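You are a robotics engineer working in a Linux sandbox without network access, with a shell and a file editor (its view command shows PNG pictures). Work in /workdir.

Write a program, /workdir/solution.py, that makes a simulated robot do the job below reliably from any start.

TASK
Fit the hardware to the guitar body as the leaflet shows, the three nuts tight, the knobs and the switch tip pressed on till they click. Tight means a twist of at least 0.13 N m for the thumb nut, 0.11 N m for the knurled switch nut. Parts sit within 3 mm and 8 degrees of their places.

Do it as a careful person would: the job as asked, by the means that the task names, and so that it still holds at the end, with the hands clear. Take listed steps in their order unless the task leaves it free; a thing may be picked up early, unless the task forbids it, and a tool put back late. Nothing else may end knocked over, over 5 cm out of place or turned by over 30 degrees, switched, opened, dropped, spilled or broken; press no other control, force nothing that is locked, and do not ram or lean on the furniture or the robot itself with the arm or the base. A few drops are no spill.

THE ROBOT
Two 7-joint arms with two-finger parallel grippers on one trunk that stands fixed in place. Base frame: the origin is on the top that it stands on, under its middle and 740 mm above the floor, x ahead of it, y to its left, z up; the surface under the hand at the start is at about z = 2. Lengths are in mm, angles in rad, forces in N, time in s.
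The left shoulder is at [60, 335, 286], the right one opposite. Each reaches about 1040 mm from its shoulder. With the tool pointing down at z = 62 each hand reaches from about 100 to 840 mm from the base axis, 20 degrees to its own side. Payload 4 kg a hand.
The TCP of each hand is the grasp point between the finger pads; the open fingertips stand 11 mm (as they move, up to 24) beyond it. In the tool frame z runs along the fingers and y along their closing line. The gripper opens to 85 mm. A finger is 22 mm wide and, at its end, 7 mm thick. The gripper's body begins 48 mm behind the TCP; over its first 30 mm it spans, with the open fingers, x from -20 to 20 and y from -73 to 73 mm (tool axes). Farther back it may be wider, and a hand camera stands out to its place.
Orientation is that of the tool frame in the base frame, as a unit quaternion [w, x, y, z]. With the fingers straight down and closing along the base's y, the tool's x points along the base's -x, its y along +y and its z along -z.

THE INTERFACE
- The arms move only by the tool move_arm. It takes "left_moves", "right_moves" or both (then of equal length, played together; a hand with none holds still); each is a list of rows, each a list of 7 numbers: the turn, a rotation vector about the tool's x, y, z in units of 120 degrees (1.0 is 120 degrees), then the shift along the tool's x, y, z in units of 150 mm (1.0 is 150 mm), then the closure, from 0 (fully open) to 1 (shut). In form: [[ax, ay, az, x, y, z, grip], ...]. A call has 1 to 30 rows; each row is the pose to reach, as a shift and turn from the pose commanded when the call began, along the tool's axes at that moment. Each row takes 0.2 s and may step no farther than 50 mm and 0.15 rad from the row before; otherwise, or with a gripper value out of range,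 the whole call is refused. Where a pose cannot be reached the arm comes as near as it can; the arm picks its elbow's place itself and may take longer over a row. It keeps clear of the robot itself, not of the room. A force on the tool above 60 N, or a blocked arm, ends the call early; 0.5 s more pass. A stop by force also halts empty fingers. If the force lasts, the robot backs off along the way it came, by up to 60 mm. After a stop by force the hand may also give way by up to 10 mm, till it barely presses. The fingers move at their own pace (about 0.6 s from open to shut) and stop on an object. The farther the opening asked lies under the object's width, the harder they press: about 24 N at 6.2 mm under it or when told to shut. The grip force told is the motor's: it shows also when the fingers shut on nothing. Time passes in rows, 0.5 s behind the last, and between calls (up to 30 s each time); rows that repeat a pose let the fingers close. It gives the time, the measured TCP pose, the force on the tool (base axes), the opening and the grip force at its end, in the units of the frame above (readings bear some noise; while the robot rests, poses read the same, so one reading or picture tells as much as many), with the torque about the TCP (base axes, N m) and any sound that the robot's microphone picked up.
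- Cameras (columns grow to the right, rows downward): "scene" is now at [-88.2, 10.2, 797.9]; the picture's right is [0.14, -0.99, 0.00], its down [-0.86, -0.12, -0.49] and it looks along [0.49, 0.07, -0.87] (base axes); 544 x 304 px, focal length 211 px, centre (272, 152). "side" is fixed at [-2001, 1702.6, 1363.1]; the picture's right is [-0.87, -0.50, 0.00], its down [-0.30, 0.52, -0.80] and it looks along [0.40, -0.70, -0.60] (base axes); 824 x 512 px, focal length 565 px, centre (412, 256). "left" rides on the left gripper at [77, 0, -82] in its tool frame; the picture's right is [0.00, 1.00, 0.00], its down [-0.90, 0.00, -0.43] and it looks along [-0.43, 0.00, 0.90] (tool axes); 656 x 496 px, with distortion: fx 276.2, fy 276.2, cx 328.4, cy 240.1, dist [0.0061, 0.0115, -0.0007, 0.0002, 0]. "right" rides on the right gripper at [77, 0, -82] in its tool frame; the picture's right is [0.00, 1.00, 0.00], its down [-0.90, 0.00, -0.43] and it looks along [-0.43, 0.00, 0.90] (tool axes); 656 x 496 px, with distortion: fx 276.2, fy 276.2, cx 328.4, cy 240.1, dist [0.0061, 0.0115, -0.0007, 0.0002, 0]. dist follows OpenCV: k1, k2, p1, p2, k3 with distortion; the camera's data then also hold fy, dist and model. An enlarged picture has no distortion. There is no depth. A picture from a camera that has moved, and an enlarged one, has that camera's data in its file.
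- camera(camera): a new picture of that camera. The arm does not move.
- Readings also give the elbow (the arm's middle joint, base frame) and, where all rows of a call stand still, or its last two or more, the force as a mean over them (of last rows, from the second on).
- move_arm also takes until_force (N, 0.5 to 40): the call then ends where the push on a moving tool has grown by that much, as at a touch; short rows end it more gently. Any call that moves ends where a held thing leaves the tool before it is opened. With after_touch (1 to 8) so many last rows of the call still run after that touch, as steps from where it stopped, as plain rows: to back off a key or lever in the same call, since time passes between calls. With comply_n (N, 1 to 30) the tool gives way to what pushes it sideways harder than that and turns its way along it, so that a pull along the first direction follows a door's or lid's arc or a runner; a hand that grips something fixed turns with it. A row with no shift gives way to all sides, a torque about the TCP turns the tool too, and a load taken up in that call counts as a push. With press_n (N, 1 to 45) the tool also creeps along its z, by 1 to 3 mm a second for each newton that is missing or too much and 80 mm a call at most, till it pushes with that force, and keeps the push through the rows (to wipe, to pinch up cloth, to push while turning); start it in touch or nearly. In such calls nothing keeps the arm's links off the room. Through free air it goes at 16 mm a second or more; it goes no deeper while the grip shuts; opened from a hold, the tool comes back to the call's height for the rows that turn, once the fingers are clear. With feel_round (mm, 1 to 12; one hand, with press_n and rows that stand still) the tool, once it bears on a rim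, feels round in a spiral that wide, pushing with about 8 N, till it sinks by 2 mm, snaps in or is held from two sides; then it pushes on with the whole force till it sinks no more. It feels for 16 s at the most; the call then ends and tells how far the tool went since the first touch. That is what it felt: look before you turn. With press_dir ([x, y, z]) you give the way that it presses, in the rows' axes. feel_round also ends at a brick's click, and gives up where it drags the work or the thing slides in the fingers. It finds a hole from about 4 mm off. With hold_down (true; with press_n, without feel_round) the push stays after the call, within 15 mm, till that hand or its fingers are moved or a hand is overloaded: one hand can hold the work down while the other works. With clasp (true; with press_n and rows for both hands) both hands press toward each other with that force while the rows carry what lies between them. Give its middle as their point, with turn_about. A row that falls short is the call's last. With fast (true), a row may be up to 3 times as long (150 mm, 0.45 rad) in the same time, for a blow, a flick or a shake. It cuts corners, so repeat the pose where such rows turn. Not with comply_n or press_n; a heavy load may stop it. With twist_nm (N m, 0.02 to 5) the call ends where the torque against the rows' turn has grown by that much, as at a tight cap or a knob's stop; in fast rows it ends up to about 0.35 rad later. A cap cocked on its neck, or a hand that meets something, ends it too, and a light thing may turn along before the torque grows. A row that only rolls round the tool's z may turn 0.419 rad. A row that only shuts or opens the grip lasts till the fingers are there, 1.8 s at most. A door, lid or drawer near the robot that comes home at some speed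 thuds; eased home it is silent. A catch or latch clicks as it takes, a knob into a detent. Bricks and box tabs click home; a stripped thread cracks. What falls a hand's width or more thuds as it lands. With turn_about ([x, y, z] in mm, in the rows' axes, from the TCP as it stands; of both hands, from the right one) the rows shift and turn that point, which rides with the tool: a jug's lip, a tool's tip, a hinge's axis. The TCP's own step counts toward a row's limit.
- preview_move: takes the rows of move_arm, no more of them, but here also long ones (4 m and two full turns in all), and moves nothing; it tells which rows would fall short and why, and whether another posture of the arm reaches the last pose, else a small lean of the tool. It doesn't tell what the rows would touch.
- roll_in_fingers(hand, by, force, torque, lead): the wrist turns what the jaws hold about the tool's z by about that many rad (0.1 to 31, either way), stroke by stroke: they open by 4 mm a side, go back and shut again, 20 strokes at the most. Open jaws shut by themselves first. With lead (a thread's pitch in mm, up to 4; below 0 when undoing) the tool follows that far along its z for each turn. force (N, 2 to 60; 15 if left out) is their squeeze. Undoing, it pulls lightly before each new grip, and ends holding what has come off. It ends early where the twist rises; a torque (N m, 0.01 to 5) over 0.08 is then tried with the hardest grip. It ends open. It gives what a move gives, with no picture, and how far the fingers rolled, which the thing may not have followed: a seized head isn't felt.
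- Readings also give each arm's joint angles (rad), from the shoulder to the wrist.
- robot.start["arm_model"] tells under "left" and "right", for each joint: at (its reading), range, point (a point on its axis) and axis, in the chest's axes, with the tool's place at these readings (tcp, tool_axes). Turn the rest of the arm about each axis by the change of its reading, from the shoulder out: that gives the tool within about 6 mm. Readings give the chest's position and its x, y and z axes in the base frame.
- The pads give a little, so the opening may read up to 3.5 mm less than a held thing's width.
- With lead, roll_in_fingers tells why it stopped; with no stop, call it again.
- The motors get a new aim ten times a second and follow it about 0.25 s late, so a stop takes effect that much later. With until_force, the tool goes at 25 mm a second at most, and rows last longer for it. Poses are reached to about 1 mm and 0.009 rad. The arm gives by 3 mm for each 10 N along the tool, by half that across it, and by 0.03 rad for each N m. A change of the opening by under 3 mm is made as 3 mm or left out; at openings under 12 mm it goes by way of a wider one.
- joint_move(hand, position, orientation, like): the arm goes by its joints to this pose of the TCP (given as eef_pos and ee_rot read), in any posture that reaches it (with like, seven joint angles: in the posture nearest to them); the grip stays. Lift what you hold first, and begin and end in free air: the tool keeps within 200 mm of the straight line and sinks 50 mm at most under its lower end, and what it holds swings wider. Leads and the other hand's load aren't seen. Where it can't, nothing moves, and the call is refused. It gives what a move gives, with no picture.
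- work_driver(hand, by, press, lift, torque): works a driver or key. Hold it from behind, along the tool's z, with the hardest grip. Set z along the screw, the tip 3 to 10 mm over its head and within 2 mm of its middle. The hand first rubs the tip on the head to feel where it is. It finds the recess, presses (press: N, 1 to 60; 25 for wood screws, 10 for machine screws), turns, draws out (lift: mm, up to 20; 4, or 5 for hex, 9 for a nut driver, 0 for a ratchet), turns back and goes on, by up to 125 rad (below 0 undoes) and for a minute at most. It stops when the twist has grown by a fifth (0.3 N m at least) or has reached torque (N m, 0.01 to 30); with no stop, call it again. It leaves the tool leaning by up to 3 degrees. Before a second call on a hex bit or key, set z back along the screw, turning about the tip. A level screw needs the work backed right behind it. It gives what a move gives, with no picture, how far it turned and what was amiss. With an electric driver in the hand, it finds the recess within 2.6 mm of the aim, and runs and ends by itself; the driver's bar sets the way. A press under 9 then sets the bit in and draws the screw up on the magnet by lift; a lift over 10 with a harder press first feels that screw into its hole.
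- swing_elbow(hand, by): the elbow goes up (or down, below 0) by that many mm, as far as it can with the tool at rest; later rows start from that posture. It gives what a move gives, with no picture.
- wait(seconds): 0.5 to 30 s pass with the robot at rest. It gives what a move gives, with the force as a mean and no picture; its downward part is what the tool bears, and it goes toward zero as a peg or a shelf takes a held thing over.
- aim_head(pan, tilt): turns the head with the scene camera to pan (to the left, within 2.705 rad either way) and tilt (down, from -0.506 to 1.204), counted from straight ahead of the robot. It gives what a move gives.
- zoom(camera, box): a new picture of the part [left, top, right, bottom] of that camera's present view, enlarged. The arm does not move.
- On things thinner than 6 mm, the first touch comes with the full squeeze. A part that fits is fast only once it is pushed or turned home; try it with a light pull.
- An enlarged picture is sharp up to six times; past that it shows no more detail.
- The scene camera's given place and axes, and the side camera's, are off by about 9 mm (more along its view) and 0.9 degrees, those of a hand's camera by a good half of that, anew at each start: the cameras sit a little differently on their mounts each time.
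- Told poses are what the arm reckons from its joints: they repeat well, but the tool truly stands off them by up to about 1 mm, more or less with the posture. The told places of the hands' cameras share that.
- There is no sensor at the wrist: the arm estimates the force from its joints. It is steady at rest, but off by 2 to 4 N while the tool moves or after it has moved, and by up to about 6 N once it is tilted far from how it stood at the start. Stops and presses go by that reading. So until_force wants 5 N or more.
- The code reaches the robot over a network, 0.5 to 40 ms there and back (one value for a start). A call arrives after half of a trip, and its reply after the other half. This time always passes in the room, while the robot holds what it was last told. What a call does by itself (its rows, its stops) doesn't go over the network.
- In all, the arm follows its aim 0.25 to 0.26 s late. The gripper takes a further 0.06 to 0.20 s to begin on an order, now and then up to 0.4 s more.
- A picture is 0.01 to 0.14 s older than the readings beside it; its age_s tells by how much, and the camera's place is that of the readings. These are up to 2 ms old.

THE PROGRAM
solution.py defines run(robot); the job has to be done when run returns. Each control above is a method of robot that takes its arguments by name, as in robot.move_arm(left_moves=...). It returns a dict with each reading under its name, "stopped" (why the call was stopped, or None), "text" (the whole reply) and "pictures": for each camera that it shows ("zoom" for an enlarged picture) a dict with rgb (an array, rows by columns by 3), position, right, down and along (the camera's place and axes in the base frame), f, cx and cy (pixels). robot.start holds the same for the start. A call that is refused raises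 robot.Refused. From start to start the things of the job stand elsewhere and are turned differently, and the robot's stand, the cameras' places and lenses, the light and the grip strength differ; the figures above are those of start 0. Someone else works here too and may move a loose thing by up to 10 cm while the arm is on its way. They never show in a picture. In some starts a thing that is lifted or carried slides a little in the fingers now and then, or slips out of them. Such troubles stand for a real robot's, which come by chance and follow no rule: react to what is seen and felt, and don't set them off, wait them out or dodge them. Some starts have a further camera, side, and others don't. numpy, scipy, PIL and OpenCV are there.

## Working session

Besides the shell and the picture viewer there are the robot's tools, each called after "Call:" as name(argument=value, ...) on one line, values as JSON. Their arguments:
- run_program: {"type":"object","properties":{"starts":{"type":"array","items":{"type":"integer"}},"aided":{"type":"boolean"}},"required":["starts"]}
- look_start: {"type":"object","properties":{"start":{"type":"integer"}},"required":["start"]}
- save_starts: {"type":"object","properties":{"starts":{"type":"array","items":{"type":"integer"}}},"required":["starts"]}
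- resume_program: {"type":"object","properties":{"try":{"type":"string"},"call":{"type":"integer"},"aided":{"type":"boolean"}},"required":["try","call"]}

Start 0 reads:
t: 0.0
left_eef_pos: [427.3, 170.1, 353.7]
left_ee_rot: [0.0, 0.0, 1.0, 0.0]
left_force: [0.0, 0.0, 0.0]
left_moment: [0.0, 0.0, 0.0]
left_grip_width: 85.1
left_grasp_force: 0.0
left_joint angles: [-0.089, 0.272, -0.668, 1.45, 0.168, 1.475, 2.566]
left_elbow: [169.1, 346.1, 691.9]
right_eef_pos: [364.4, -92.5, 363.3]
right_ee_rot: [0.0, 0.0, 1.0, 0.0]
right_force: [0.0, 0.0, 0.0]
right_moment: [0.0, 0.0, 0.0]
right_grip_width: 85.1
right_grasp_force: 0.0
right_joint angles: [0.405, 0.19, -0.316, 1.475, 0.059, 1.485, 2.421]
right_elbow: [133.9, -305.0, 698.9]
chest position: [-0.1, -0.0, 285.9]
chest axes: [[1.0, 0.0, 0.0], [0.0, 1.0, 0.0], [0.0, 0.0, 1.0]]
head pan, tilt: [0.141, 1.054]
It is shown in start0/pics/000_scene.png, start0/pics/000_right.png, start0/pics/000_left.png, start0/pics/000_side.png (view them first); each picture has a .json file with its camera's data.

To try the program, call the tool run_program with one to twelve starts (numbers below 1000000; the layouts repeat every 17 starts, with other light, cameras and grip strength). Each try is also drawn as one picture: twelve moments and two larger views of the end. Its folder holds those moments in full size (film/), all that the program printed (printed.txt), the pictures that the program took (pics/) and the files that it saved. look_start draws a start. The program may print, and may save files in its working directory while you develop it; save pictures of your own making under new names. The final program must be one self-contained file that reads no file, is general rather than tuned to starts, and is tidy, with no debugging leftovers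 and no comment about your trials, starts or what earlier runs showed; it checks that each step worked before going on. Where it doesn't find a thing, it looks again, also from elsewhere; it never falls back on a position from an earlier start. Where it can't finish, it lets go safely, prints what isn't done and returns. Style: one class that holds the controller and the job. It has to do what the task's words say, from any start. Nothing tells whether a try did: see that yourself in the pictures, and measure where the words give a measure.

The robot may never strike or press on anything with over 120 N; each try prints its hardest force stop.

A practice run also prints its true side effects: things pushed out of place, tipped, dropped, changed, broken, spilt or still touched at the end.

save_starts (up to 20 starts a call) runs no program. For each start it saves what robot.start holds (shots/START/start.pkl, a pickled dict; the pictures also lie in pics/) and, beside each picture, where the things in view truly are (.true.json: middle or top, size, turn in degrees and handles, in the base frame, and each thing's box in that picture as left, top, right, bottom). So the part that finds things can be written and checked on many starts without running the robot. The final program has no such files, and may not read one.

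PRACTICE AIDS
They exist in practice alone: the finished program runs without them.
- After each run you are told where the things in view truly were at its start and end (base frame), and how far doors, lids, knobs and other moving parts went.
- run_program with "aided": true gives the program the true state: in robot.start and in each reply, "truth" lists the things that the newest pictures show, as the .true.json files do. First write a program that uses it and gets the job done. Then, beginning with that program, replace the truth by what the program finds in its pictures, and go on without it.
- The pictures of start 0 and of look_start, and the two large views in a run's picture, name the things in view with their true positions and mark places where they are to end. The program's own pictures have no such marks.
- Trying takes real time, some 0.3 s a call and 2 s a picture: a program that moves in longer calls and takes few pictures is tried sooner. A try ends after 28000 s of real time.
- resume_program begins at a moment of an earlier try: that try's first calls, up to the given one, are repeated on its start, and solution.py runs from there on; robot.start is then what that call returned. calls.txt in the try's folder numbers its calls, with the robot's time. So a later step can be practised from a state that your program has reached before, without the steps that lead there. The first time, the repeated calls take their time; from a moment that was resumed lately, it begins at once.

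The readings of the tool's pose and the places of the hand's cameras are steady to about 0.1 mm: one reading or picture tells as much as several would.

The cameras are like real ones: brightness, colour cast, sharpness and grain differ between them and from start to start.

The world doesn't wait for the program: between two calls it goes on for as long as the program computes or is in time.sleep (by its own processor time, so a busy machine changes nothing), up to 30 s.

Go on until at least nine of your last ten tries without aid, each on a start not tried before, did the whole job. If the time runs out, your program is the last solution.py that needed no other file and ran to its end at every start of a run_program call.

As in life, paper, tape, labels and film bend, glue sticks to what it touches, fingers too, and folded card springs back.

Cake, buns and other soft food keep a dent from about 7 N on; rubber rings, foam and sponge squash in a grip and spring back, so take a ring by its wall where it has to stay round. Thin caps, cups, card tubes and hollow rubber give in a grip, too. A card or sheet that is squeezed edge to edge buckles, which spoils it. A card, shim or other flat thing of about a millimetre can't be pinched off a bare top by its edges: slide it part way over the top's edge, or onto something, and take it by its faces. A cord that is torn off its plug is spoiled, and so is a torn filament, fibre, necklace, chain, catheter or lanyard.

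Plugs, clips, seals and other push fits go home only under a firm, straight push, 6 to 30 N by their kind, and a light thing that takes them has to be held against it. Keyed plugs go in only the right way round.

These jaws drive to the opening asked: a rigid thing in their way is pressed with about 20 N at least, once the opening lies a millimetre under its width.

```bash
cd /workdir; ls -laR . | head -50; for f in start0/pics/*.json; do echo $f; cat $f; echo; done; nproc; free -g; python3 -V
```

```text
.:
total 16
drwxr-xr-x  4 agent agent 4096 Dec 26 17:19 .
drwxr-xr-x 22 root  root  4096 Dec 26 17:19 ..
drwxr-xr-x  2 agent agent 4096 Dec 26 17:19 pics
drwxr-xr-x  3 agent agent 4096 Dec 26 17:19 start0

./pics:
total 8
drwxr-xr-x 2 agent agent 4096 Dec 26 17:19 .
drwxr-xr-x 4 agent agent 4096 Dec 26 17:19 ..

./start0:
total 12
drwxr-xr-x 3 agent agent 4096 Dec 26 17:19 .
drwxr-xr-x 4 agent agent 4096 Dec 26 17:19 ..
drwxr-xr-x 2 agent agent 4096 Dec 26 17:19 pics

./start0/pics:
total 1804
drwxr-xr-x 2 agent agent   4096 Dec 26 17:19 .
drwxr-xr-x 3 agent agent   4096 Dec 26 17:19 ..
-rw-r--r-- 1 agent agent    268 Jan  1  1970 000_left.json
-rw-r--r-- 1 agent agent 457706 Jan  1  1970 000_left.png
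-rw-r--r-- 1 agent agent    268 Jan  1  1970 000_right.json
-rw-r--r-- 1 agent agent 459836 Jan  1  1970 000_right.png
-rw-r--r-- 1 agent agent    192 Jan  1  1970 000_scene.json
-rw-r--r-- 1 agent agent 266974 Jan  1  1970 000_scene.png
-rw-r--r-- 1 agent agent    195 Jan  1  1970 000_side.json
-rw-r--r-- 1 agent agent 629702 Jan  1  1970 000_side.png
start0/pics/000_left.json
{"position": [350.0, 169.7, 434.9], "right": [0.0004, 1.0, -0.0007], "down": [0.9023, 0.0, 0.4312], "along": [0.4312, -0.0008, -0.9023], "f": 276.2, "cx": 328.4, "cy": 240.1, "fy": 276.2, "dist": [0.0061, 0.0115, -0.0007, 0.0002, 0], "model": "radial", "age_s": 0.052}
start0/pics/000_right.json
{"position": [287.5, -92.6, 444.0], "right": [0.0001, 1.0, -0.0002], "down": [0.9023, 0.0, 0.4312], "along": [0.4312, -0.0003, -0.9023], "f": 276.2, "cx": 328.4, "cy": 240.1, "fy": 276.2, "dist": [0.0061, 0.0115, -0.0007, 0.0002, 0], "model": "radial", "age_s": 0.051}
start0/pics/000_scene.json
{"position": [-88.2, 10.2, 797.9], "right": [0.1415, -0.9899, 0.0], "down": [-0.8604, -0.1229, -0.4946], "along": [0.4896, 0.07, -0.8691], "f": 211.1, "cx": 272.0, "cy": 152.0, "age_s": 0.026}
start0/pics/000_side.json
{"position": [-2001.0, 1702.6, 1363.1], "right": [-0.868, -0.4966, 0.0], "down": [-0.297, 0.519, -0.8015], "along": [0.3981, -0.6957, -0.598], "f": 564.8, "cx": 412.0, "cy": 256.0, "age_s": 0.04}
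2
               total        used        free      shared  buff/cache   available
Mem:               3           0           3           0           0           3
Swap:              0           0           0
Python 3.13.15
```

View /workdir/start0/pics/000_scene.png

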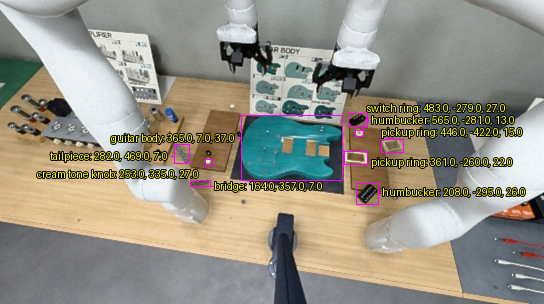

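View /workdir/start0/pics/000_right.png

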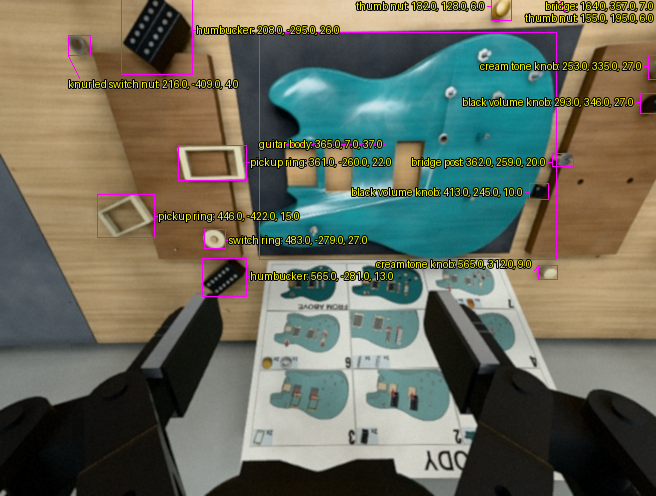

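View /workdir/start0/pics/000_left.png

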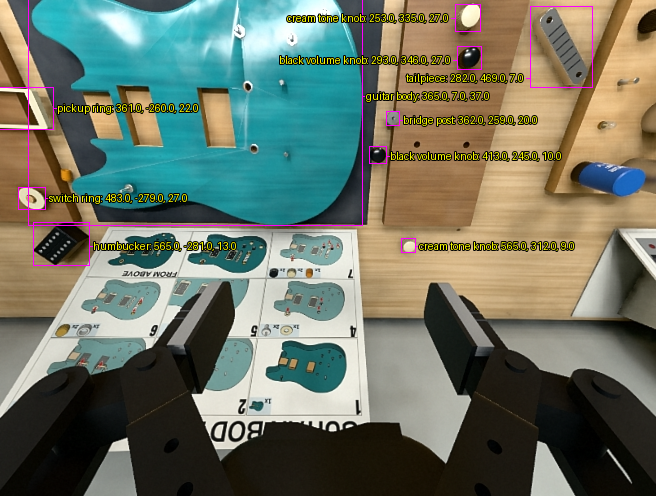

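View /workdir/start0/pics/000_side.png

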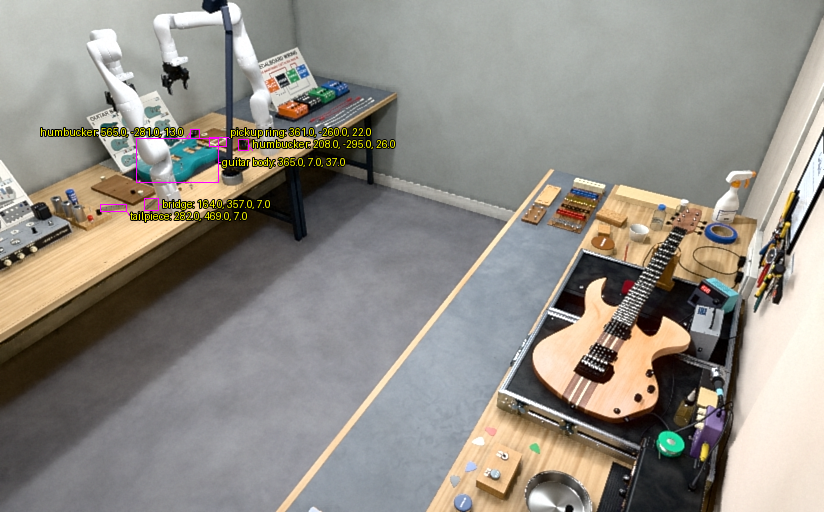

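Call:
save_starts(starts=[0,1,2,3,4,5,6,7,8,9,10,11,12,13,14,15,16])

```text
shots/0: start.pkl, pics/000_scene.true.json, pics/000_right.true.json, pics/000_left.true.json, pics/000_side.true.json
shots/1: start.pkl, pics/000_scene.true.json, pics/000_right.true.json, pics/000_left.true.json, pics/000_side.true.json
shots/2: start.pkl, pics/000_scene.true.json, pics/000_right.true.json, pics/000_left.true.json, pics/000_side.true.json
shots/3: start.pkl, pics/000_scene.true.json, pics/000_right.true.json, pics/000_left.true.json, pics/000_side.true.json
shots/4: start.pkl, pics/000_scene.true.json, pics/000_right.true.json, pics/000_left.true.json, pics/000_side.true.json
shots/5: start.pkl, pics/000_scene.true.json, pics/000_right.true.json, pics/000_left.true.json, pics/000_side.true.json
shots/6: start.pkl, pics/000_scene.true.json, pics/000_right.true.json, pics/000_left.true.json, pics/000_side.true.json
shots/7: start.pkl, pics/000_scene.true.json, pics/000_right.true.json, pics/000_left.true.json, pics/000_side.true.json
shots/8: start.pkl, pics/000_scene.true.json, pics/000_right.true.json, pics/000_left.true.json, pics/000_side.true.json
shots/9: start.pkl, pics/000_scene.true.json, pics/000_right.true.json, pics/000_left.true.json, pics/000_side.true.json
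shots/10: start.pkl, pics/000_scene.true.json, pics/000_right.true.json, pics/000_left.true.json, pics/000_side.true.json
shots/11: start.pkl, pics/000_scene.true.json, pics/000_right.true.json, pics/000_left.true.json, pics/000_side.true.json
shots/12: start.pkl, pics/000_scene.true.json, pics/000_right.true.json, pics/000_left.true.json, pics/000_side.true.json
shots/13: start.pkl, pics/000_scene.true.json, pics/000_right.true.json, pics/000_left.true.json, pics/000_side.true.json
shots/14: start.pkl, pics/000_scene.true.json, pics/000_right.true.json, pics/000_left.true.json, pics/000_side.true.json
shots/15: start.pkl, pics/000_scene.true.json, pics/000_right.true.json, pics/000_left.true.json, pics/000_side.true.json
shots/16: start.pkl, pics/000_scene.true.json, pics/000_right.true.json, pics/000_left.true.json, pics/000_side.true.json
```

```bash
cd /workdir; ls -R shots/0; cat shots/0/pics/000_right.true.json; python3 -c "
import pickle
d=pickle.load(open('shots/0/start.pkl','rb'))
for k,v in d.items():
    if k=='pictures':
        for kk,vv in v.items(): print(kk,{a:(b if a!='rgb' else b.shape) for a,b in vv.items()})
    else: print(k,v)
"; pip list 2>/dev/null
```

```text
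shots/0:
pics
start.pkl

shots/0/pics:
000_left.json
000_left.png
000_left.true.json
000_right.json
000_right.png
000_right.true.json
000_scene.json
000_scene.png
000_scene.true.json
000_side.json
000_side.png
000_side.true.json
{"time_s": 0.0, "things": [{"name": "guitar body", "centre": [365.0, 7.0, 37.0], "size": [414.0, 304.0, 70.0], "yaw": -90.0, "tilt": 0, "foot_top_z": [2.0, 72.0], "box": [259, 32, 556, 259]}, {"name": "humbucker", "centre": [565.0, -281.0, 13.0], "size": [38.0, 70.0, 26.0], "yaw": 40.0, "tilt": 0, "foot_top_z": [0.0, 26.0], "box": [202, 258, 246, 296]}, {"name": "pickup ring", "centre": [361.0, -260.0, 22.0], "size": [47.0, 90.0, 8.0], "yaw": -179.0, "tilt": 0, "foot_top_z": [18.0, 26.0], "box": [178, 145, 246, 180]}, {"name": "humbucker", "centre": [208.0, -295.0, 26.0], "size": [38.0, 70.0, 26.0], "yaw": 55.0, "tilt": 20, "foot_top_z": [0.0, 52.0], "box": [121, -9, 192, 74]}, {"name": "pickup ring", "centre": [446.0, -422.0, 15.0], "size": [47.0, 90.0, 8.0], "yaw": 22.0, "tilt": 12, "foot_top_z": [0.0, 29.0], "box": [97, 194, 154, 237]}, {"name": "bridge post", "centre": [362.0, 259.0, 20.0], "size": [18.0, 18.0, 32.0], "yaw": -51.0, "tilt": 1, "foot_top_z": [4.0, 36.0], "box": [552, 153, 573, 166]}, {"name": "bridge", "centre": [164.0, 357.0, 7.0], "size": [14.0, 88.0, 15.0], "yaw": -163.0, "tilt": 0, "foot_top_z": [0.0, 15.0], "box": [660, -22, 684, 1]}, {"name": "tailpiece", "centre": [282.0, 469.0, 7.0], "size": [20.0, 102.0, 14.0], "yaw": 136.0, "tilt": 0, "foot_top_z": [0.0, 14.0]}, {"name": "switch ring", "centre": [483.0, -279.0, 27.0], "size": [34.0, 34.0, 2.0], "yaw": -90.0, "tilt": 0, "foot_top_z": [26.0, 28.0], "box": [204, 229, 225, 248]}, {"name": "thumb nut", "centre": [155.0, 195.0, 6.0], "size": [18.0, 18.0, 12.0], "yaw": -21.0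, "tilt": 0, "foot_top_z": [0.0, 12.0], "box": [554, -24, 576, -12]}, {"name": "black volume knob", "centre": [293.0, 346.0, 27.0], "size": [22.0, 22.0, 18.0], "yaw": -16.0, "tilt": 0, "foot_top_z": [18.0, 36.0], "box": [640, 93, 673, 113]}, {"name": "cream tone knob", "centre": [565.0, 312.0, 9.0], "size": [22.0, 22.0, 18.0], "yaw": 156.0, "tilt": 0, "foot_top_z": [0.0, 18.0], "box": [538, 265, 557, 279]}, {"name": "thumb nut", "centre": [182.0, 128.0, 6.0], "size": [18.0, 18.0, 12.0], "yaw": -76.0, "tilt": 0, "foot_top_z": [0.0, 12.0], "box": [491, -2, 511, 20]}, {"name": "black volume knob", "centre": [413.0, 245.0, 10.0], "size": [22.0, 22.0, 18.0], "yaw": 122.0, "tilt": 7, "foot_top_z": [0.0, 20.0], "box": [529, 183, 548, 199]}, {"name": "cream tone knob", "centre": [253.0, 335.0, 27.0], "size": [22.0, 22.0, 18.0], "yaw": 21.0, "tilt": 0, "foot_top_z": [18.0, 36.0], "box": [648, 55, 677, 79]}, {"name": "knurled switch nut", "centre": [216.0, -409.0, 4.0], "size": [19.0, 19.0, 8.0], "yaw": -21.0, "tilt": 0, "foot_top_z": [0.0, 8.0], "box": [68, 35, 90, 55]}]}stopped None
text t: 0.0
left_eef_pos: [427.3, 170.1, 353.7]
left_ee_rot: [0.0, 0.0, 1.0, 0.0]
left_force: [0.0, 0.0, 0.0]
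left_moment: [0.0, 0.0, 0.0]
left_grip_width: 85.1
left_grasp_force: 0.0
left_joint angles: [-0.089, 0.272, -0.668, 1.45, 0.168, 1.475, 2.566]
left_elbow: [169.1, 346.1, 691.9]
right_eef_pos: [364.4, -92.5, 363.3]
right_ee_rot: [0.0, 0.0, 1.0, 0.0]
right_force: [0.0, 0.0, 0.0]
right_moment: [0.0, 0.0, 0.0]
right_grip_width: 85.1
right_grasp_force: 0.0
right_joint angles: [0.405, 0.19, -0.316, 1.475, 0.059, 1.485, 2.421]
right_elbow: [133.9, -305.0, 698.9]
chest position: [-0.1, -0.0, 285.9]
chest axes: [[1.0, 0.0, 0.0], [0.0, 1.0, 0.0], [0.0, 0.0, 1.0]]
head pan, tilt: [0.141, 1.054]
t 0.0
left_eef_pos [427.3, 170.1, 353.7]
left_ee_rot [0.0, 0.0, 1.0, 0.0]
left_force [0.0, 0.0, 0.0]
left_moment [0.0, 0.0, 0.0]
left_grip_width 85.1
left_grasp_force 0.0
left_joint angles [-0.089, 0.272, -0.668, 1.45, 0.168, 1.475, 2.566]
left_elbow [169.1, 346.1, 691.9]
right_eef_pos [364.4, -92.5, 363.3]
right_ee_rot [0.0, 0.0, 1.0, 0.0]
right_force [0.0, 0.0, 0.0]
right_moment [0.0, 0.0, 0.0]
right_grip_width 85.1
right_grasp_force 0.0
right_joint angles [0.405, 0.19, -0.316, 1.475, 0.059, 1.485, 2.421]
right_elbow [133.9, -305.0, 698.9]
chest position [-0.1, -0.0, 285.9]
chest axes [[1.0, 0.0, 0.0], [0.0, 1.0, 0.0], [0.0, 0.0, 1.0]]
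head pan, tilt [0.141, 1.054]
scene {'position': array([-88.2,  10.2, 797.9]), 'right': array([ 0.1415, -0.9899,  0.    ]), 'down': array([-0.8604, -0.1229, -0.4946]), 'along': array([ 0.4896,  0.07  , -0.8691]), 'f': 211.1, 'cx': 272.0, 'cy': 152.0, 'age_s': 0.026, 'rgb': (304, 544, 3)}
right {'position': array([287.5, -92.6, 444. ]), 'right': array([ 1.e-04,  1.e+00, -2.e-04]), 'down': array([0.9023, 0.    , 0.4312]), 'along': array([ 4.312e-01, -3.000e-04, -9.023e-01]), 'f': 276.2, 'cx': 328.4, 'cy': 240.1, 'fy': 276.2, 'dist': array([ 0.0061,  0.0115, -0.0007,  0.0002,  0.    ]), 'model': 'radial', 'age_s': 0.051, 'rgb': (496, 656, 3)}
left {'position': array([350. , 169.7, 434.9]), 'right': array([ 4.e-04,  1.e+00, -7.e-04]), 'down': array([0.9023, 0.    , 0.4312]), 'along': array([ 4.312e-01, -8.000e-04, -9.023e-01]), 'f': 276.2, 'cx': 328.4, 'cy': 240.1, 'fy': 276.2, 'dist': array([ 0.0061,  0.0115, -0.0007,  0.0002,  0.    ]), 'model': 'radial', 'age_s': 0.052, 'rgb': (496, 656, 3)}
side {'position': array([-2001. ,  1702.6,  1363.1]), 'right': array([-0.868 , -0.4966,  0.    ]), 'down': array([-0.297 ,  0.519 , -0.8015]), 'along': array([ 0.3981, -0.6957, -0.598 ]), 'f': 564.8, 'cx': 412.0, 'cy': 256.0, 'age_s': 0.04, 'rgb': (512, 824, 3)}
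arm_model {'left': {'at': [-0.08936, 0.27314, -0.66776, 1.45072, 0.16825, 1.47568, 2.56494], 'range': [[-3.05433, 3.05433], [-2.19911, 2.19911], [-3.05433, 3.05433], [0.03491, 2.53073], [-3.05433, 3.05433], [-2.04204, 2.04204], [-3.05433, 3.05433]], 'point': [[60.0, 330.0, -128.3], [59.5, 335.4, 0.0], [115.5, 346.8, 202.6], [168.6, 346.5, 406.3], [339.3, 228.1, 387.5], [427.6, 170.5, 377.5], [427.5, 170.3, 210.0]], 'axis': [[0.0, 0.0, -1.0], [-0.0892, 0.996, 0.0], [0.2686, 0.024, 0.9629], [0.5239, 0.8353, -0.167], [0.8347, -0.5425, -0.095], [0.5449, 0.8385, -0.0003], [-0.0002, -0.0003, -1.0]], 'slides': [False, False, False, False, False, False, False], 'tcp': [427.4, 170.3, 68.0], 'tool_axes': [[-1.0, -0.0004, 0.0002], [-0.0004, 1.0, -0.0003], [-0.0002, -0.0003, -1.0]]}, 'right': {'at': [0.40561, 0.19094, -0.31608, 1.4748, 0.05899, 1.48528, 2.42077], 'range': [[-3.05433, 3.05433], [-2.19911, 2.19911], [-3.05433, 3.05433], [0.03491, 2.53073], [-3.05433, 3.05433], [-2.04204, 2.04204], [-3.05433, 3.05433]], 'point': [[60.0, -330.0, -128.3], [62.1, -334.9, 0.0], [101.3, -325.0, 206.6], [133.8, -304.5, 413.5], [285.6, -162.6, 396.1], [364.7, -92.7, 387.1], [364.6, -92.5, 219.6]], 'axis': [[0.0, 0.0, 1.0], [-0.3945, 0.9189, 0.0], [-0.1743, -0.0749, -0.9818], [-0.6555, 0.7529, 0.059], [-0.7482, -0.658, 0.0853], [-0.6604, 0.7509, 0.0003], [0.0002, -0.0003, 1.0]], 'slides': [False, False, False, False, False, False, False], 'tcp': [364.5, -92.5, 77.6], 'tool_axes': [[-1.0, -0.0005, 0.0002], [-0.0005, 1.0, 0.0003], [-0.0002, 0.0003, -1.0]]}}
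```

```bash
cd /workdir; cat > solution.py <<'EOF'
import numpy as np, cv2
def run(robot):
    r=robot.zoom(camera="right", box=[230,250,570,490]); print(r['text']); print({k:(v if k!='rgb' else v.shape) for k,v in r['pictures']['zoom'].items()})
    r=robot.zoom(camera="left", box=[0,220,380,460])
    r=robot.zoom(camera="scene", box=[245,40,350,120])
    r=robot.zoom(camera="right", box=[400,0,560,160])
    r=robot.zoom(camera="scene", box=[140,90,420,220])
    print([a for a in dir(robot)])
EOF
python3 - <<'EOF'
import json,glob
for s in range(17):
    d={}
    for f in glob.glob(f'/workdir/shots/{s}/pics/*.true.json'):
        for t in json.load(open(f))['things']:
            d[(t['name'],tuple(t['centre']))]=t
    print(s, len(d), [ (t['centre'],t['size'],t['yaw']) for t in d.values() if t['name']=='guitar body'], sorted(set(k[0] for k in d)-{'guitar body','humbucker','pickup ring','bridge post','bridge','tailpiece','switch ring','thumb nut','black volume knob','cream tone knob','knurled switch nut'}))
EOF
```

```text
0 16 [([365.0, 7.0, 37.0], [414.0, 304.0, 70.0], -90.0)] []
1 16 [([329.0, 201.0, 37.0], [414.0, 304.0, 70.0], -86.0)] []
2 16 [([364.0, 7.0, 37.0], [414.0, 304.0, 70.0], -90.0)] []
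3 16 [([364.0, 107.0, 37.0], [414.0, 304.0, 70.0], -90.0)] []
4 16 [([350.0, 51.0, 37.0], [414.0, 304.0, 70.0], -91.0)] ['switch tip']
5 16 [([337.0, 51.0, 37.0], [414.0, 304.0, 70.0], -87.0)] ['guitar leaflet', 'knob board']
6 16 [([347.0, 104.0, 37.0], [414.0, 304.0, 70.0], -91.0)] []
7 16 [([365.0, 7.0, 37.0], [414.0, 304.0, 70.0], -90.0)] ['switch tip']
8 16 [([283.0, -10.0, 37.0], [414.0, 304.0, 70.0], -1.0)] ['switch tip']
9 16 [([364.0, 7.0, 37.0], [414.0, 304.0, 70.0], -90.0)] []
10 16 [([357.0, -90.0, 37.0], [414.0, 304.0, 70.0], -93.0)] []
11 16 [([364.0, 7.0, 37.0], [414.0, 304.0, 70.0], -90.0)] []
12 16 [([365.0, 7.0, 37.0], [414.0, 304.0, 70.0], -90.0)] ['filter capacitor', 'guitar leaflet', 'knob board', 'pickup board', 'pilot bulb']
13 16 [([344.0, -7.0, 37.0], [414.0, 304.0, 70.0], -88.0)] []
14 16 [([220.0, -594.0, 37.0], [414.0, 304.0, 70.0], 178.0)] []
15 16 [([365.0, -93.0, 37.0], [414.0, 304.0, 70.0], -90.0)] []
16 16 [([365.0, -193.0, 37.0], [414.0, 304.0, 70.0], -90.0)] ['switch tip']
```

Call:
run_program(starts=[0])

```text
start 0: the program ran to its end; ended at 0 s after 5 calls; force stops 0; side effects: none; picture: runs/002_start0/film.png
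truly, at the start (base frame, mm): guitar body middle [365.0, 7.0, 37.0], turned -90.0 degrees; humbucker middle [565.0, -281.0, 13.0], turned 40.0 degrees; pickup ring middle [361.0, -260.0, 22.0], turned -179.0 degrees; humbucker middle [208.0, -295.0, 26.0], turned 55.0 degrees; pickup ring middle [446.0, -422.0, 15.0], turned 22.0 degrees; bridge post middle [362.0, 259.0, 20.0], turned -51.0 degrees; bridge middle [164.0, 357.0, 7.0], turned -163.0 degrees; tailpiece middle [282.0, 469.0, 7.0], turned 136.0 degrees; switch ring middle [483.0, -279.0, 27.0], turned -90.0 degrees; thumb nut middle [155.0, 195.0, 6.0], turned -21.0 degrees; black volume knob middle [293.0, 346.0, 27.0], turned -16.0 degrees; cream tone knob middle [565.0, 312.0, 9.0], turned 156.0 degrees; thumb nut middle [182.0, 128.0, 6.0], turned -76.0 degrees; black volume knob middle [413.0, 245.0, 10.0], turned 122.0 degrees; cream tone knob middle [253.0, 335.0, 27.0], turned 21.0 degrees; knurled switch nut middle [216.0, -409.0, 4.0], turned -21.0 degrees
truly, at the end (base frame, mm): guitar body middle [365.0, 7.0, 37.0], turned -90.0 degrees; humbucker middle [565.0, -281.0, 13.0], turned 40.0 degrees; pickup ring middle [361.0, -260.0, 22.0], turned -179.0 degrees; bridge post middle [113.0, 160.0, 16.0], turned -146.0 degrees; humbucker middle [208.0, -295.0, 26.0], turned 55.0 degrees; pickup ring middle [446.0, -422.0, 15.0], turned 22.0 degrees; bridge post middle [362.0, 259.0, 20.0], turned -51.0 degrees; bridge middle [164.0, 357.0, 7.0], turned -163.0 degrees; tailpiece middle [282.0, 469.0, 7.0], turned 136.0 degrees; switch ring middle [483.0, -279.0, 27.0], turned -90.0 degrees; thumb nut middle [155.0, 195.0, 6.0], turned -21.0 degrees; black volume knob middle [293.0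, 346.0, 27.0], turned -16.0 degrees; cream tone knob middle [565.0, 312.0, 9.0], turned 156.0 degrees; thumb nut middle [182.0, 128.0, 6.0], turned -76.0 degrees; black volume knob middle [413.0, 245.0, 10.0], turned 122.0 degrees; cream tone knob middle [253.0, 335.0, 27.0], turned 21.0 degrees
1.95 times; it has an f, cx and cy of its own
{'position': array([287.4, -92.6, 444. ]), 'right': array([-1.e-04,  1.e+00, -3.e-04]), 'down': array([9.025e-01, 2.000e-04, 4.308e-01]), 'along': array([ 4.308e-01, -2.000e-04, -9.025e-01]), 'f': 537.3, 'cx': 191.2, 'cy': 8.0, 'age_s': 0.054, 'rgb': (502, 656, 3)}
['Refused', '__class__', '__delattr__', '__dict__', '__dir__', '__doc__', '__eq__', '__firstlineno__', '__format__', '__ge__', '__getattr__', '__getattribute__', '__getstate__', '__gt__', '__hash__', '__init__', '__init_subclass__', '__le__', '__lt__', '__module__', '__ne__', '__new__', '__reduce__', '__reduce_ex__', '__repr__', '__setattr__', '__sizeof__', '__static_attributes__', '__str__', '__subclasshook__', '__weakref__', '_answer', '_n', 'start']
```

```bash
cd /workdir; ls -R runs/002_start0; cat runs/002_start0/calls.txt
```

```text
runs/002_start0:
calls.txt
film
film.png
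pics
printed.txt
solution.py

runs/002_start0/film:
00_0s.png
01_0s.png
02_0s.png
03_0s.png
04_0s.png
05_0s.png
06_0s.png
07_0s.png
08_0s.png
09_0s.png
10_0s.png
11_0s.png

runs/002_start0/pics:
000_left.json
000_left.png
000_right.json
000_right.png
000_scene.json
000_scene.png
000_side.json
000_side.png
001_zoom.json
001_zoom.png
002_zoom.json
002_zoom.png
003_zoom.json
003_zoom.png
004_zoom.json
004_zoom.png
005_zoom.json
005_zoom.png
1 0.2 s zoom
2 0.2 s zoom
3 0.2 s zoom
4 0.3 s zoom
5 0.3 s zoom
```

View /workdir/runs/002_start0/film.png

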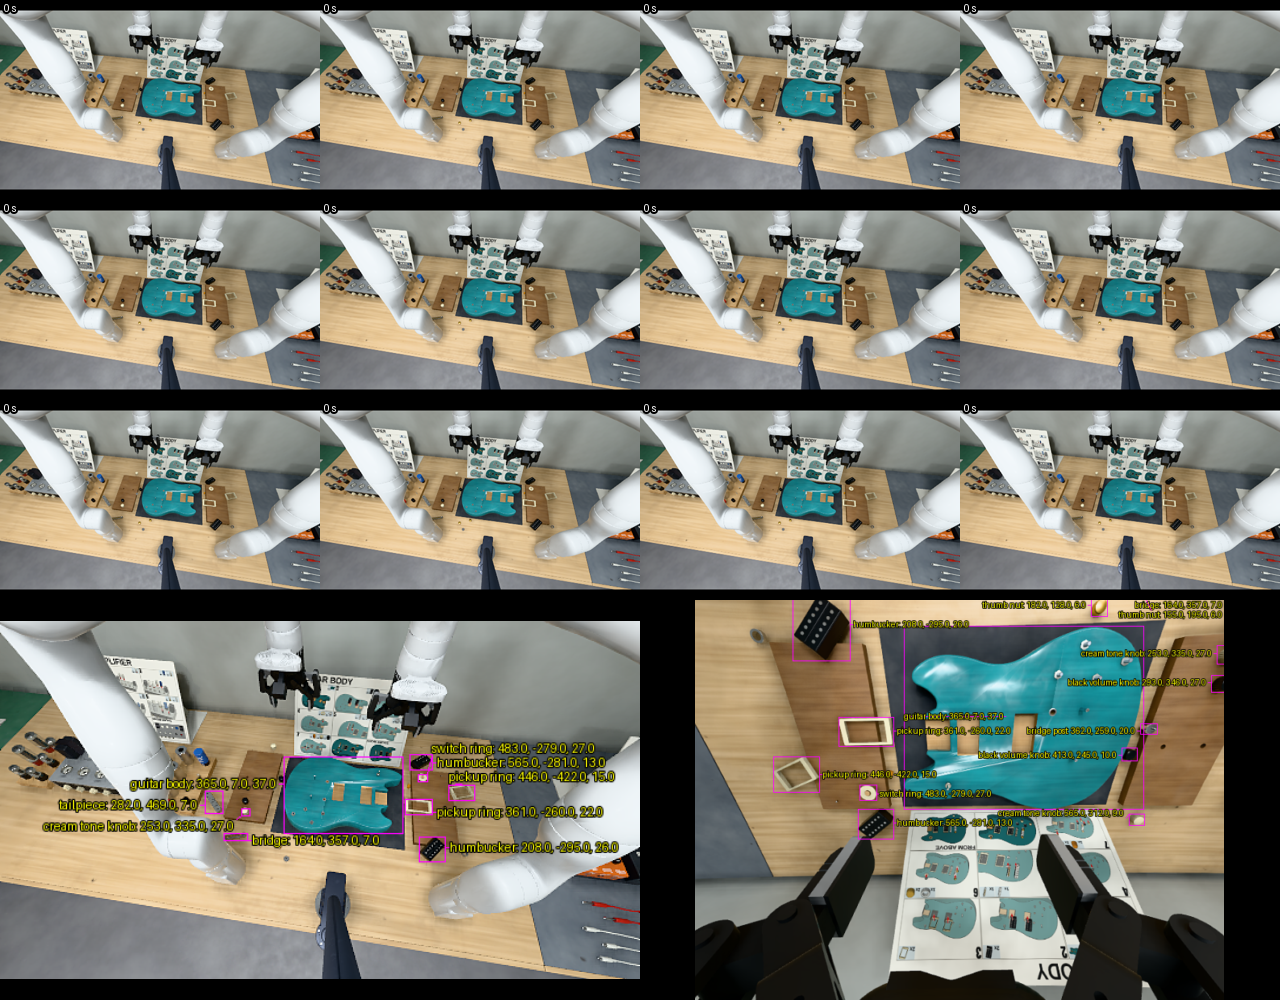

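```bash
cd /workdir; python3 -c "
import cv2,numpy as np
a=cv2.imread('runs/002_start0/pics/001_zoom.png')[::-1,::-1]
b=cv2.imread('runs/002_start0/pics/003_zoom.png')
print(a.shape,b.shape)
h=max(a.shape[0],b.shape[0])
o=np.zeros((h,a.shape[1]+b.shape[1],3),np.uint8);o[:a.shape[0],:a.shape[1]]=a;o[:b.shape[0],a.shape[1]:]=b
cv2.imwrite('pics/a.png',o)
"
```

```text
(502, 656, 3) (304, 544, 3)
```

View /workdir/pics/a.png

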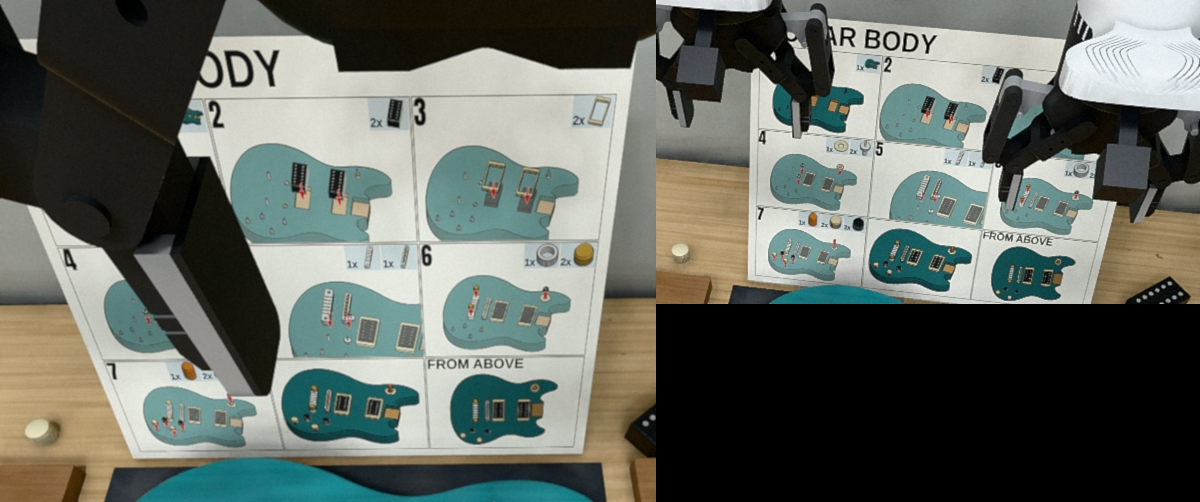

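```bash
mkdir -p /workdir/dev; cd /workdir; cat > dev/base0.py <<'EOF'
import numpy as np, cv2, pickle, time
from scipy.spatial.transform import Rotation as Rot
np.set_printoptions(precision=2, suppress=True, linewidth=200)
DOWN=np.array([[-1.,0,0],[0,1,0],[0,0,-1]])
def rz(a): return Rot.from_rotvec([0,0,a]).as_matrix()
def ry(a): return Rot.from_rotvec([0,a,0]).as_matrix()
def rx(a): return Rot.from_rotvec([a,0,0]).as_matrix()
def q2R(q): return Rot.from_quat([q[1],q[2],q[3],q[0]]).as_matrix()
def R2q(R):
    q=Rot.from_matrix(R).as_quat(); return [float(q[3]),float(q[0]),float(q[1]),float(q[2])]
class Ctl:
    def __init__(s,robot):
        s.r=robot; s.last=robot.start
        s.cmd={h:s.pose(h) for h in('left','right')}
        s.grip={h:1-s.last[h+'_grip_width']/85.1 for h in('left','right')}
        s.grip={h:min(1,max(0,g)) for h,g in s.grip.items()}
    def pose(s,h): return np.array(s.last[h+'_eef_pos'],float), q2R(s.last[h+'_ee_rot'])
    def rows(s,h,ways,step=45,astep=0.14):
        p0,R0=s.cmd[h]; rows=[]; pa,Ra=p0,R0; poses=[]
        for p,R,g in ways:
            p=np.array(p,float)
            rv=Rot.from_matrix(Ra.T@R).as_rotvec()
            n=max(1,int(np.ceil(max(np.linalg.norm(p-pa)/step,np.linalg.norm(rv)/astep))))
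            for i in range(1,n+1):
                poses.append((pa+(p-pa)*i/n, Ra@Rot.from_rotvec(rv*i/n).as_matrix(),g))
            pa,Ra=p,R
        return poses
    def go(s,h,p=None,R=None,g=None,step=45,astep=0.14,hold=0,**kw):
        p=s.cmd[h][0] if p is None else np.array(p,float)
        R=s.cmd[h][1] if R is None else R
        g=s.grip[h] if g is None else g
        poses=s.rows(h,[(p,R,g)],step,astep)+[(p,R,g)]*hold
        while poses:
            part,poses=poses[:30],poses[30:]
            p0,R0=s.cmd[h]
            rows=[[*map(float,Rot.from_matrix(R0.T@R_).as_rotvec()/np.radians(120)),*map(float,R0.T@(p_-p0)/150),float(g_)] for p_,R_,g_ in part]
            s.last=s.r.move_arm(**{h+'_moves':rows},**kw)
            s.grip[h]=g
            if s.last['stopped'] or 'press_n' in kw:
                s.cmd[h]=s.pose(h)
                if s.last['stopped']: print('STOP',s.last['stopped']); break
            else: s.cmd[h]=(part[-1][0],part[-1][1])
        return s.last
    def err(s,h):
        p,R=s.pose(h); return p-s.cmd[h][0], Rot.from_matrix(R@s.cmd[h][1].T).as_rotvec()*1000
EOF
cat dev/base0.py > solution.py; cat >> solution.py <<'EOF'
def run(robot):
    c=Ctl(robot)
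    r=c.go('left',[350,330,350]); print(r['text']); print(r.keys(), r['pictures'].keys()); print(c.err('left'))
    r=c.go('right',[480,0,400],ry(-np.radians(50))@DOWN); print(r['text']); print(c.err('right'))
    robot.camera(camera='right')
    robot.zoom(camera='right',box=[170,60,490,300])
    for y in range(3):
        for x in range(3):
            pass
EOF
```

```text
(no output)
```

Call:
run_program(starts=[0])

```text
start 0: the program ran to its end; ended at 5 s after 4 calls; force stops 0; side effects: none; picture: runs/003_start0/film.png
truly, at the start (base frame, mm): guitar body middle [365.0, 7.0, 37.0], turned -90.0 degrees; humbucker middle [565.0, -281.0, 13.0], turned 40.0 degrees; pickup ring middle [361.0, -260.0, 22.0], turned -179.0 degrees; humbucker middle [208.0, -295.0, 26.0], turned 55.0 degrees; pickup ring middle [446.0, -422.0, 15.0], turned 22.0 degrees; bridge post middle [362.0, 259.0, 20.0], turned -51.0 degrees; bridge middle [164.0, 357.0, 7.0], turned -163.0 degrees; tailpiece middle [282.0, 469.0, 7.0], turned 136.0 degrees; switch ring middle [483.0, -279.0, 27.0], turned -90.0 degrees; thumb nut middle [155.0, 195.0, 6.0], turned -21.0 degrees; black volume knob middle [293.0, 346.0, 27.0], turned -16.0 degrees; cream tone knob middle [565.0, 312.0, 9.0], turned 156.0 degrees; thumb nut middle [182.0, 128.0, 6.0], turned -76.0 degrees; black volume knob middle [413.0, 245.0, 10.0], turned 122.0 degrees; cream tone knob middle [253.0, 335.0, 27.0], turned 21.0 degrees; knurled switch nut middle [216.0, -409.0, 4.0], turned -21.0 degrees
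truly, at the end (base frame, mm): guitar body middle [365.0, 7.0, 37.0], turned -90.0 degrees; humbucker middle [565.0, -281.0, 13.0], turned 40.0 degrees; pickup ring middle [361.0, -260.0, 22.0], turned -179.0 degrees; humbucker middle [208.0, -295.0, 26.0], turned 55.0 degrees; pickup ring middle [446.0, -422.0, 15.0], turned 22.0 degrees; bridge post middle [362.0, 259.0, 20.0], turned -51.0 degrees; bridge middle [164.0, 357.0, 7.0], turned -163.0 degrees; tailpiece middle [282.0, 469.0, 7.0], turned 136.0 degrees; switch ring middle [483.0, -279.0, 27.0], turned -90.0 degrees; black volume knob middle [293.0, 346.0, 27.0], turned -16.0 degrees; cream tone knob middle [565.0, 312.0, 9.0], turned 156.0 degrees; black volume knob middle [413.0, 245.0, 10.0], turned 122.0 degrees; cream tone knob middle [253.0, 335.0, 27.0], turned 21.0 degrees; switch tip middle [452.0, -235.0, 6.0], turned 78.0 degrees; knob board middle [375.0, 335.0, 9.0], turned -90.0 degrees; guitar leaflet middle [634.0, 10.0, 133.0], turned -90.0 degrees
t: 3.1
left_eef_pos: [349.5, 330.4, 349.4]
left_ee_rot: [0.002, 0.0, 1.0, -0.003]
left_force: [0.3, -0.7, 0.6]
left_moment: [0.05, 0.05, 0.0]
left_grip_width: 85.1
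left_grasp_force: 0.1
left_joint angles: [-1.244, 0.572, -1.937, 1.751, 0.531, 1.606, 2.412]
left_elbow: [117.9, 546.0, 643.1]
right_eef_pos: [364.4, -92.5, 363.2]
right_ee_rot: [0.0, 0.0, 1.0, 0.0]
right_force: [-0.6, -0.1, 0.1]
right_moment: [0.06, -0.05, -0.01]
right_grip_width: 85.1
right_grasp_force: 0.0
right_joint angles: [0.405, 0.19, -0.316, 1.475, 0.059, 1.485, 2.421]
right_elbow: [133.9, -305.0, 698.9]
left joints allow a turn about the tool's z of: [1.222, -6.109]
chest position: [-0.1, -0.0, 285.9]
chest axes: [[1.0, 0.0001, 0.0], [-0.0001, 1.0, 0.0], [0.0, 0.0, 1.0]]
head pan, tilt: [0.141, 1.054]
dict_keys(['stopped', 'text', 't', 'left_eef_pos', 'left_ee_rot', 'left_force', 'left_moment', 'left_grip_width', 'left_grasp_force', 'left_joint angles', 'left_elbow', 'right_eef_pos', 'right_ee_rot', 'right_force', 'right_moment', 'right_grip_width', 'right_grasp_force', 'right_joint angles', 'right_elbow', "left joints allow a turn about the tool's z of", 'chest position', 'chest axes', 'head pan, tilt', 'pictures']) dict_keys([])
(array([-0.5,  0.4, -0.6]), array([-6., -4.,  0.]))
t: 5.0
left_eef_pos: [349.9, 330.1, 350.1]
left_ee_rot: [0.0, 0.0, 1.0, 0.0]
left_force: [-0.7, -0.9, 0.8]
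left_moment: [0.04, -0.11, -0.01]
left_grip_width: 85.1
left_grasp_force: 0.2
left_joint angles: [-1.236, 0.569, -1.929, 1.744, 0.529, 1.611, 2.412]
left_elbow: [120.0, 544.1, 644.0]
right_eef_pos: [479.7, 0.1, 400.1]
right_ee_rot: [0.42, -0.002, 0.907, 0.001]
right_force: [-1.4, 0.1, -0.3]
right_moment: [-0.13, 0.02, -0.13]
right_grip_width: 85.1
right_grasp_force: 0.1
right_joint angles: [0.787, 0.208, -0.333, 1.691, 1.0, 1.037, 1.6]
right_elbow: [124.1, -274.0, 698.0]
right joints allow a turn about the tool's z of: [4.712, -1.396]
chest position: [-0.1, -0.0, 285.9]
chest axes: [[1.0, 0.0, 0.0], [0.0, 1.0, 0.0], [0.0, 0.0, 1.0]]
head pan, tilt: [0.141, 1.054]
(array([-0.3,  0.1,  0.1]), array([0.12, 5.33, 4.47]))
```

```bash
cd /workdir; ls runs/003_start0/pics; cat > dev/mont.py <<'EOF'
import sys,cv2,numpy as np
def mont(ims,cols,w=None,out='/workdir/pics/a.png',labels=None):
    ims=[cv2.imread(i) if isinstance(i,str) else i for i in ims]
    if w: ims=[cv2.resize(i,(w,int(i.shape[0]*w/i.shape[1])),interpolation=cv2.INTER_AREA if w<i.shape[1] else cv2.INTER_CUBIC) for i in ims]
    H=max(i.shape[0] for i in ims);W=max(i.shape[1] for i in ims)
    rows=(len(ims)+cols-1)//cols
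    o=np.zeros((H*rows,W*cols,3),np.uint8)
    for k,i in enumerate(ims):
        if i.ndim==2: i=cv2.cvtColor(i,cv2.COLOR_GRAY2BGR)
        y,x=divmod(k,cols); o[y*H:y*H+i.shape[0],x*W:x*W+i.shape[1]]=i
        if labels: cv2.putText(o,str(labels[k]),(x*W+3,y*H+14),0,0.45,(0,0,255),1,cv2.LINE_AA)
    cv2.imwrite(out,o)
if __name__=='__main__':
    cols=int(sys.argv[1]);w=int(sys.argv[2]); fs=sys.argv[3:]
    mont(fs,cols,w or None,labels=[f.split('/')[-1][:-4] for f in fs])
EOF
python3 dev/mont.py 2 0 runs/003_start0/pics/00[1-9]*.png
```

```text
000_left.json
000_left.png
000_right.json
000_right.png
000_scene.json
000_scene.png
000_side.json
000_side.png
004_right.json
004_right.png
005_zoom.json
005_zoom.png
```

View /workdir/pics/a.png

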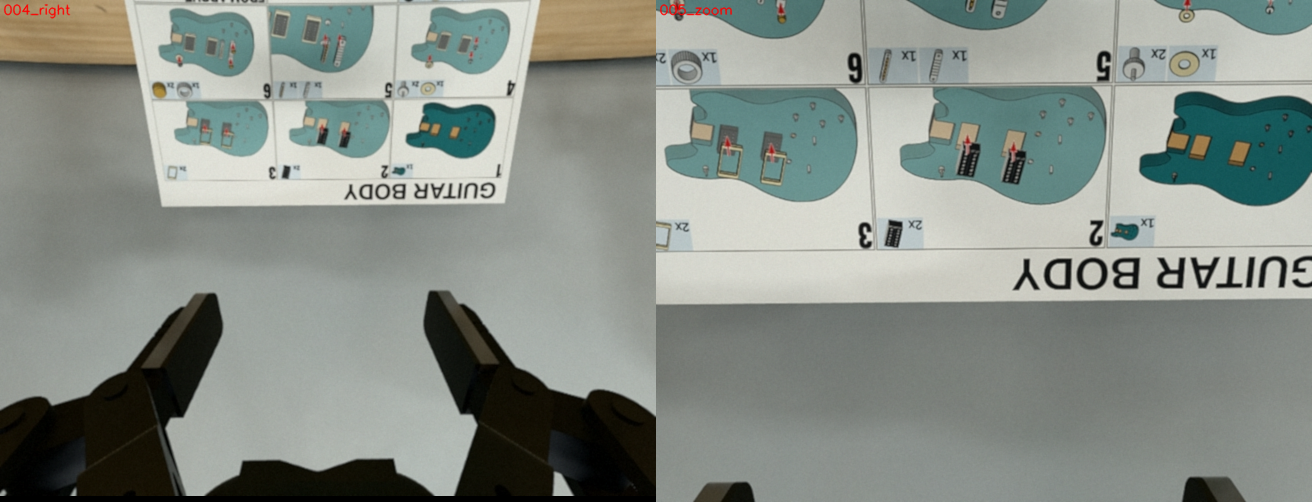

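```bash
cd /workdir; grep -h -o '{"name": "guitar leaflet[^}]*}' shots/12/pics/*true.json | head -1; grep -h -o '{"name": "[a-z]* board[^}]*}' shots/12/pics/*true.json | head -3;  grep -h -o '{"name": "switch tip[^}]*}' shots/*/pics/*true.json | head -3
cat >> dev/base0.py <<'EOF'
def proj(pic,P):
    d=np.asarray(P,float)-pic['position']; z=d@pic['along']
    return np.stack([pic['cx']+pic['f']*(d@pic['right'])/z, pic['cy']+pic['f']*(d@pic['down'])/z],-1)
def zoom_at(robot,cam,pic,P,k=6):
    u,v=proj(pic,P); H,W=pic['rgb'].shape[:2]; w,h=W/k/2,H/k/2
    u=min(max(u,w),W-w); v=min(max(v,h),H-h)
    return robot.zoom(camera=cam,box=[float(u-w),float(v-h),float(u+w),float(v+h)])['pictures']['zoom']
EOF
cat dev/base0.py > solution.py; cat >> solution.py <<'EOF'
def run(robot):
    c=Ctl(robot)
    r=c.go('left',[350,330,350])
    r=c.go('right',[470,10,270],ry(-np.radians(42))@DOWN,hold=4)
    pic=robot.camera(camera='right')['pictures']['right']
    for z,x in((195,660),(118,628),(42,596)):
        for y in(120,10,-100):
            zoom_at(robot,'right',pic,[x,y,z],4.5)
EOF
```

```text
{"name": "guitar leaflet", "centre": [635.0, 12.0, 133.0], "size": [420.0, 193.0, 265.0], "yaw": -89.0, "tilt": 0, "foot_top_z": [0.0, 265.0], "box": [-27, 225, 301, 512]}
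{"name": "knob board", "centre": [375.0, 335.0, 9.0], "size": [144.0, 300.0, 18.0], "yaw": -90.0, "tilt": 0, "foot_top_z": [0.0, 18.0], "box": [320, -20, 481, 221]}
{"name": "pickup board", "centre": [444.0, -353.0, 16.0], "size": [144.0, 300.0, 31.0], "yaw": -103.0, "tilt": 0, "foot_top_z": [0.0, 31.0]}
{"name": "knob board", "centre": [375.0, 335.0, 9.0], "size": [144.0, 300.0, 18.0], "yaw": -90.0, "tilt": 0, "foot_top_z": [0.0, 18.0], "box": [612, 115, 674, 235]}
{"name": "switch tip", "centre": [602.0, -520.0, 6.0], "size": [12.0, 12.0, 17.0], "yaw": -23.0, "tilt": 88, "foot_top_z": [-2.0, 14.0], "box": [68, 250, 83, 258]}
{"name": "switch tip", "centre": [602.0, -520.0, 6.0], "size": [12.0, 12.0, 17.0], "yaw": -23.0, "tilt": 88, "foot_top_z": [-2.0, 14.0], "box": [305, 273, 315, 281]}
{"name": "switch tip", "centre": [602.0, -520.0, 6.0], "size": [12.0, 12.0, 17.0], "yaw": -23.0, "tilt": 88, "foot_top_z": [-2.0, 14.0]}
```

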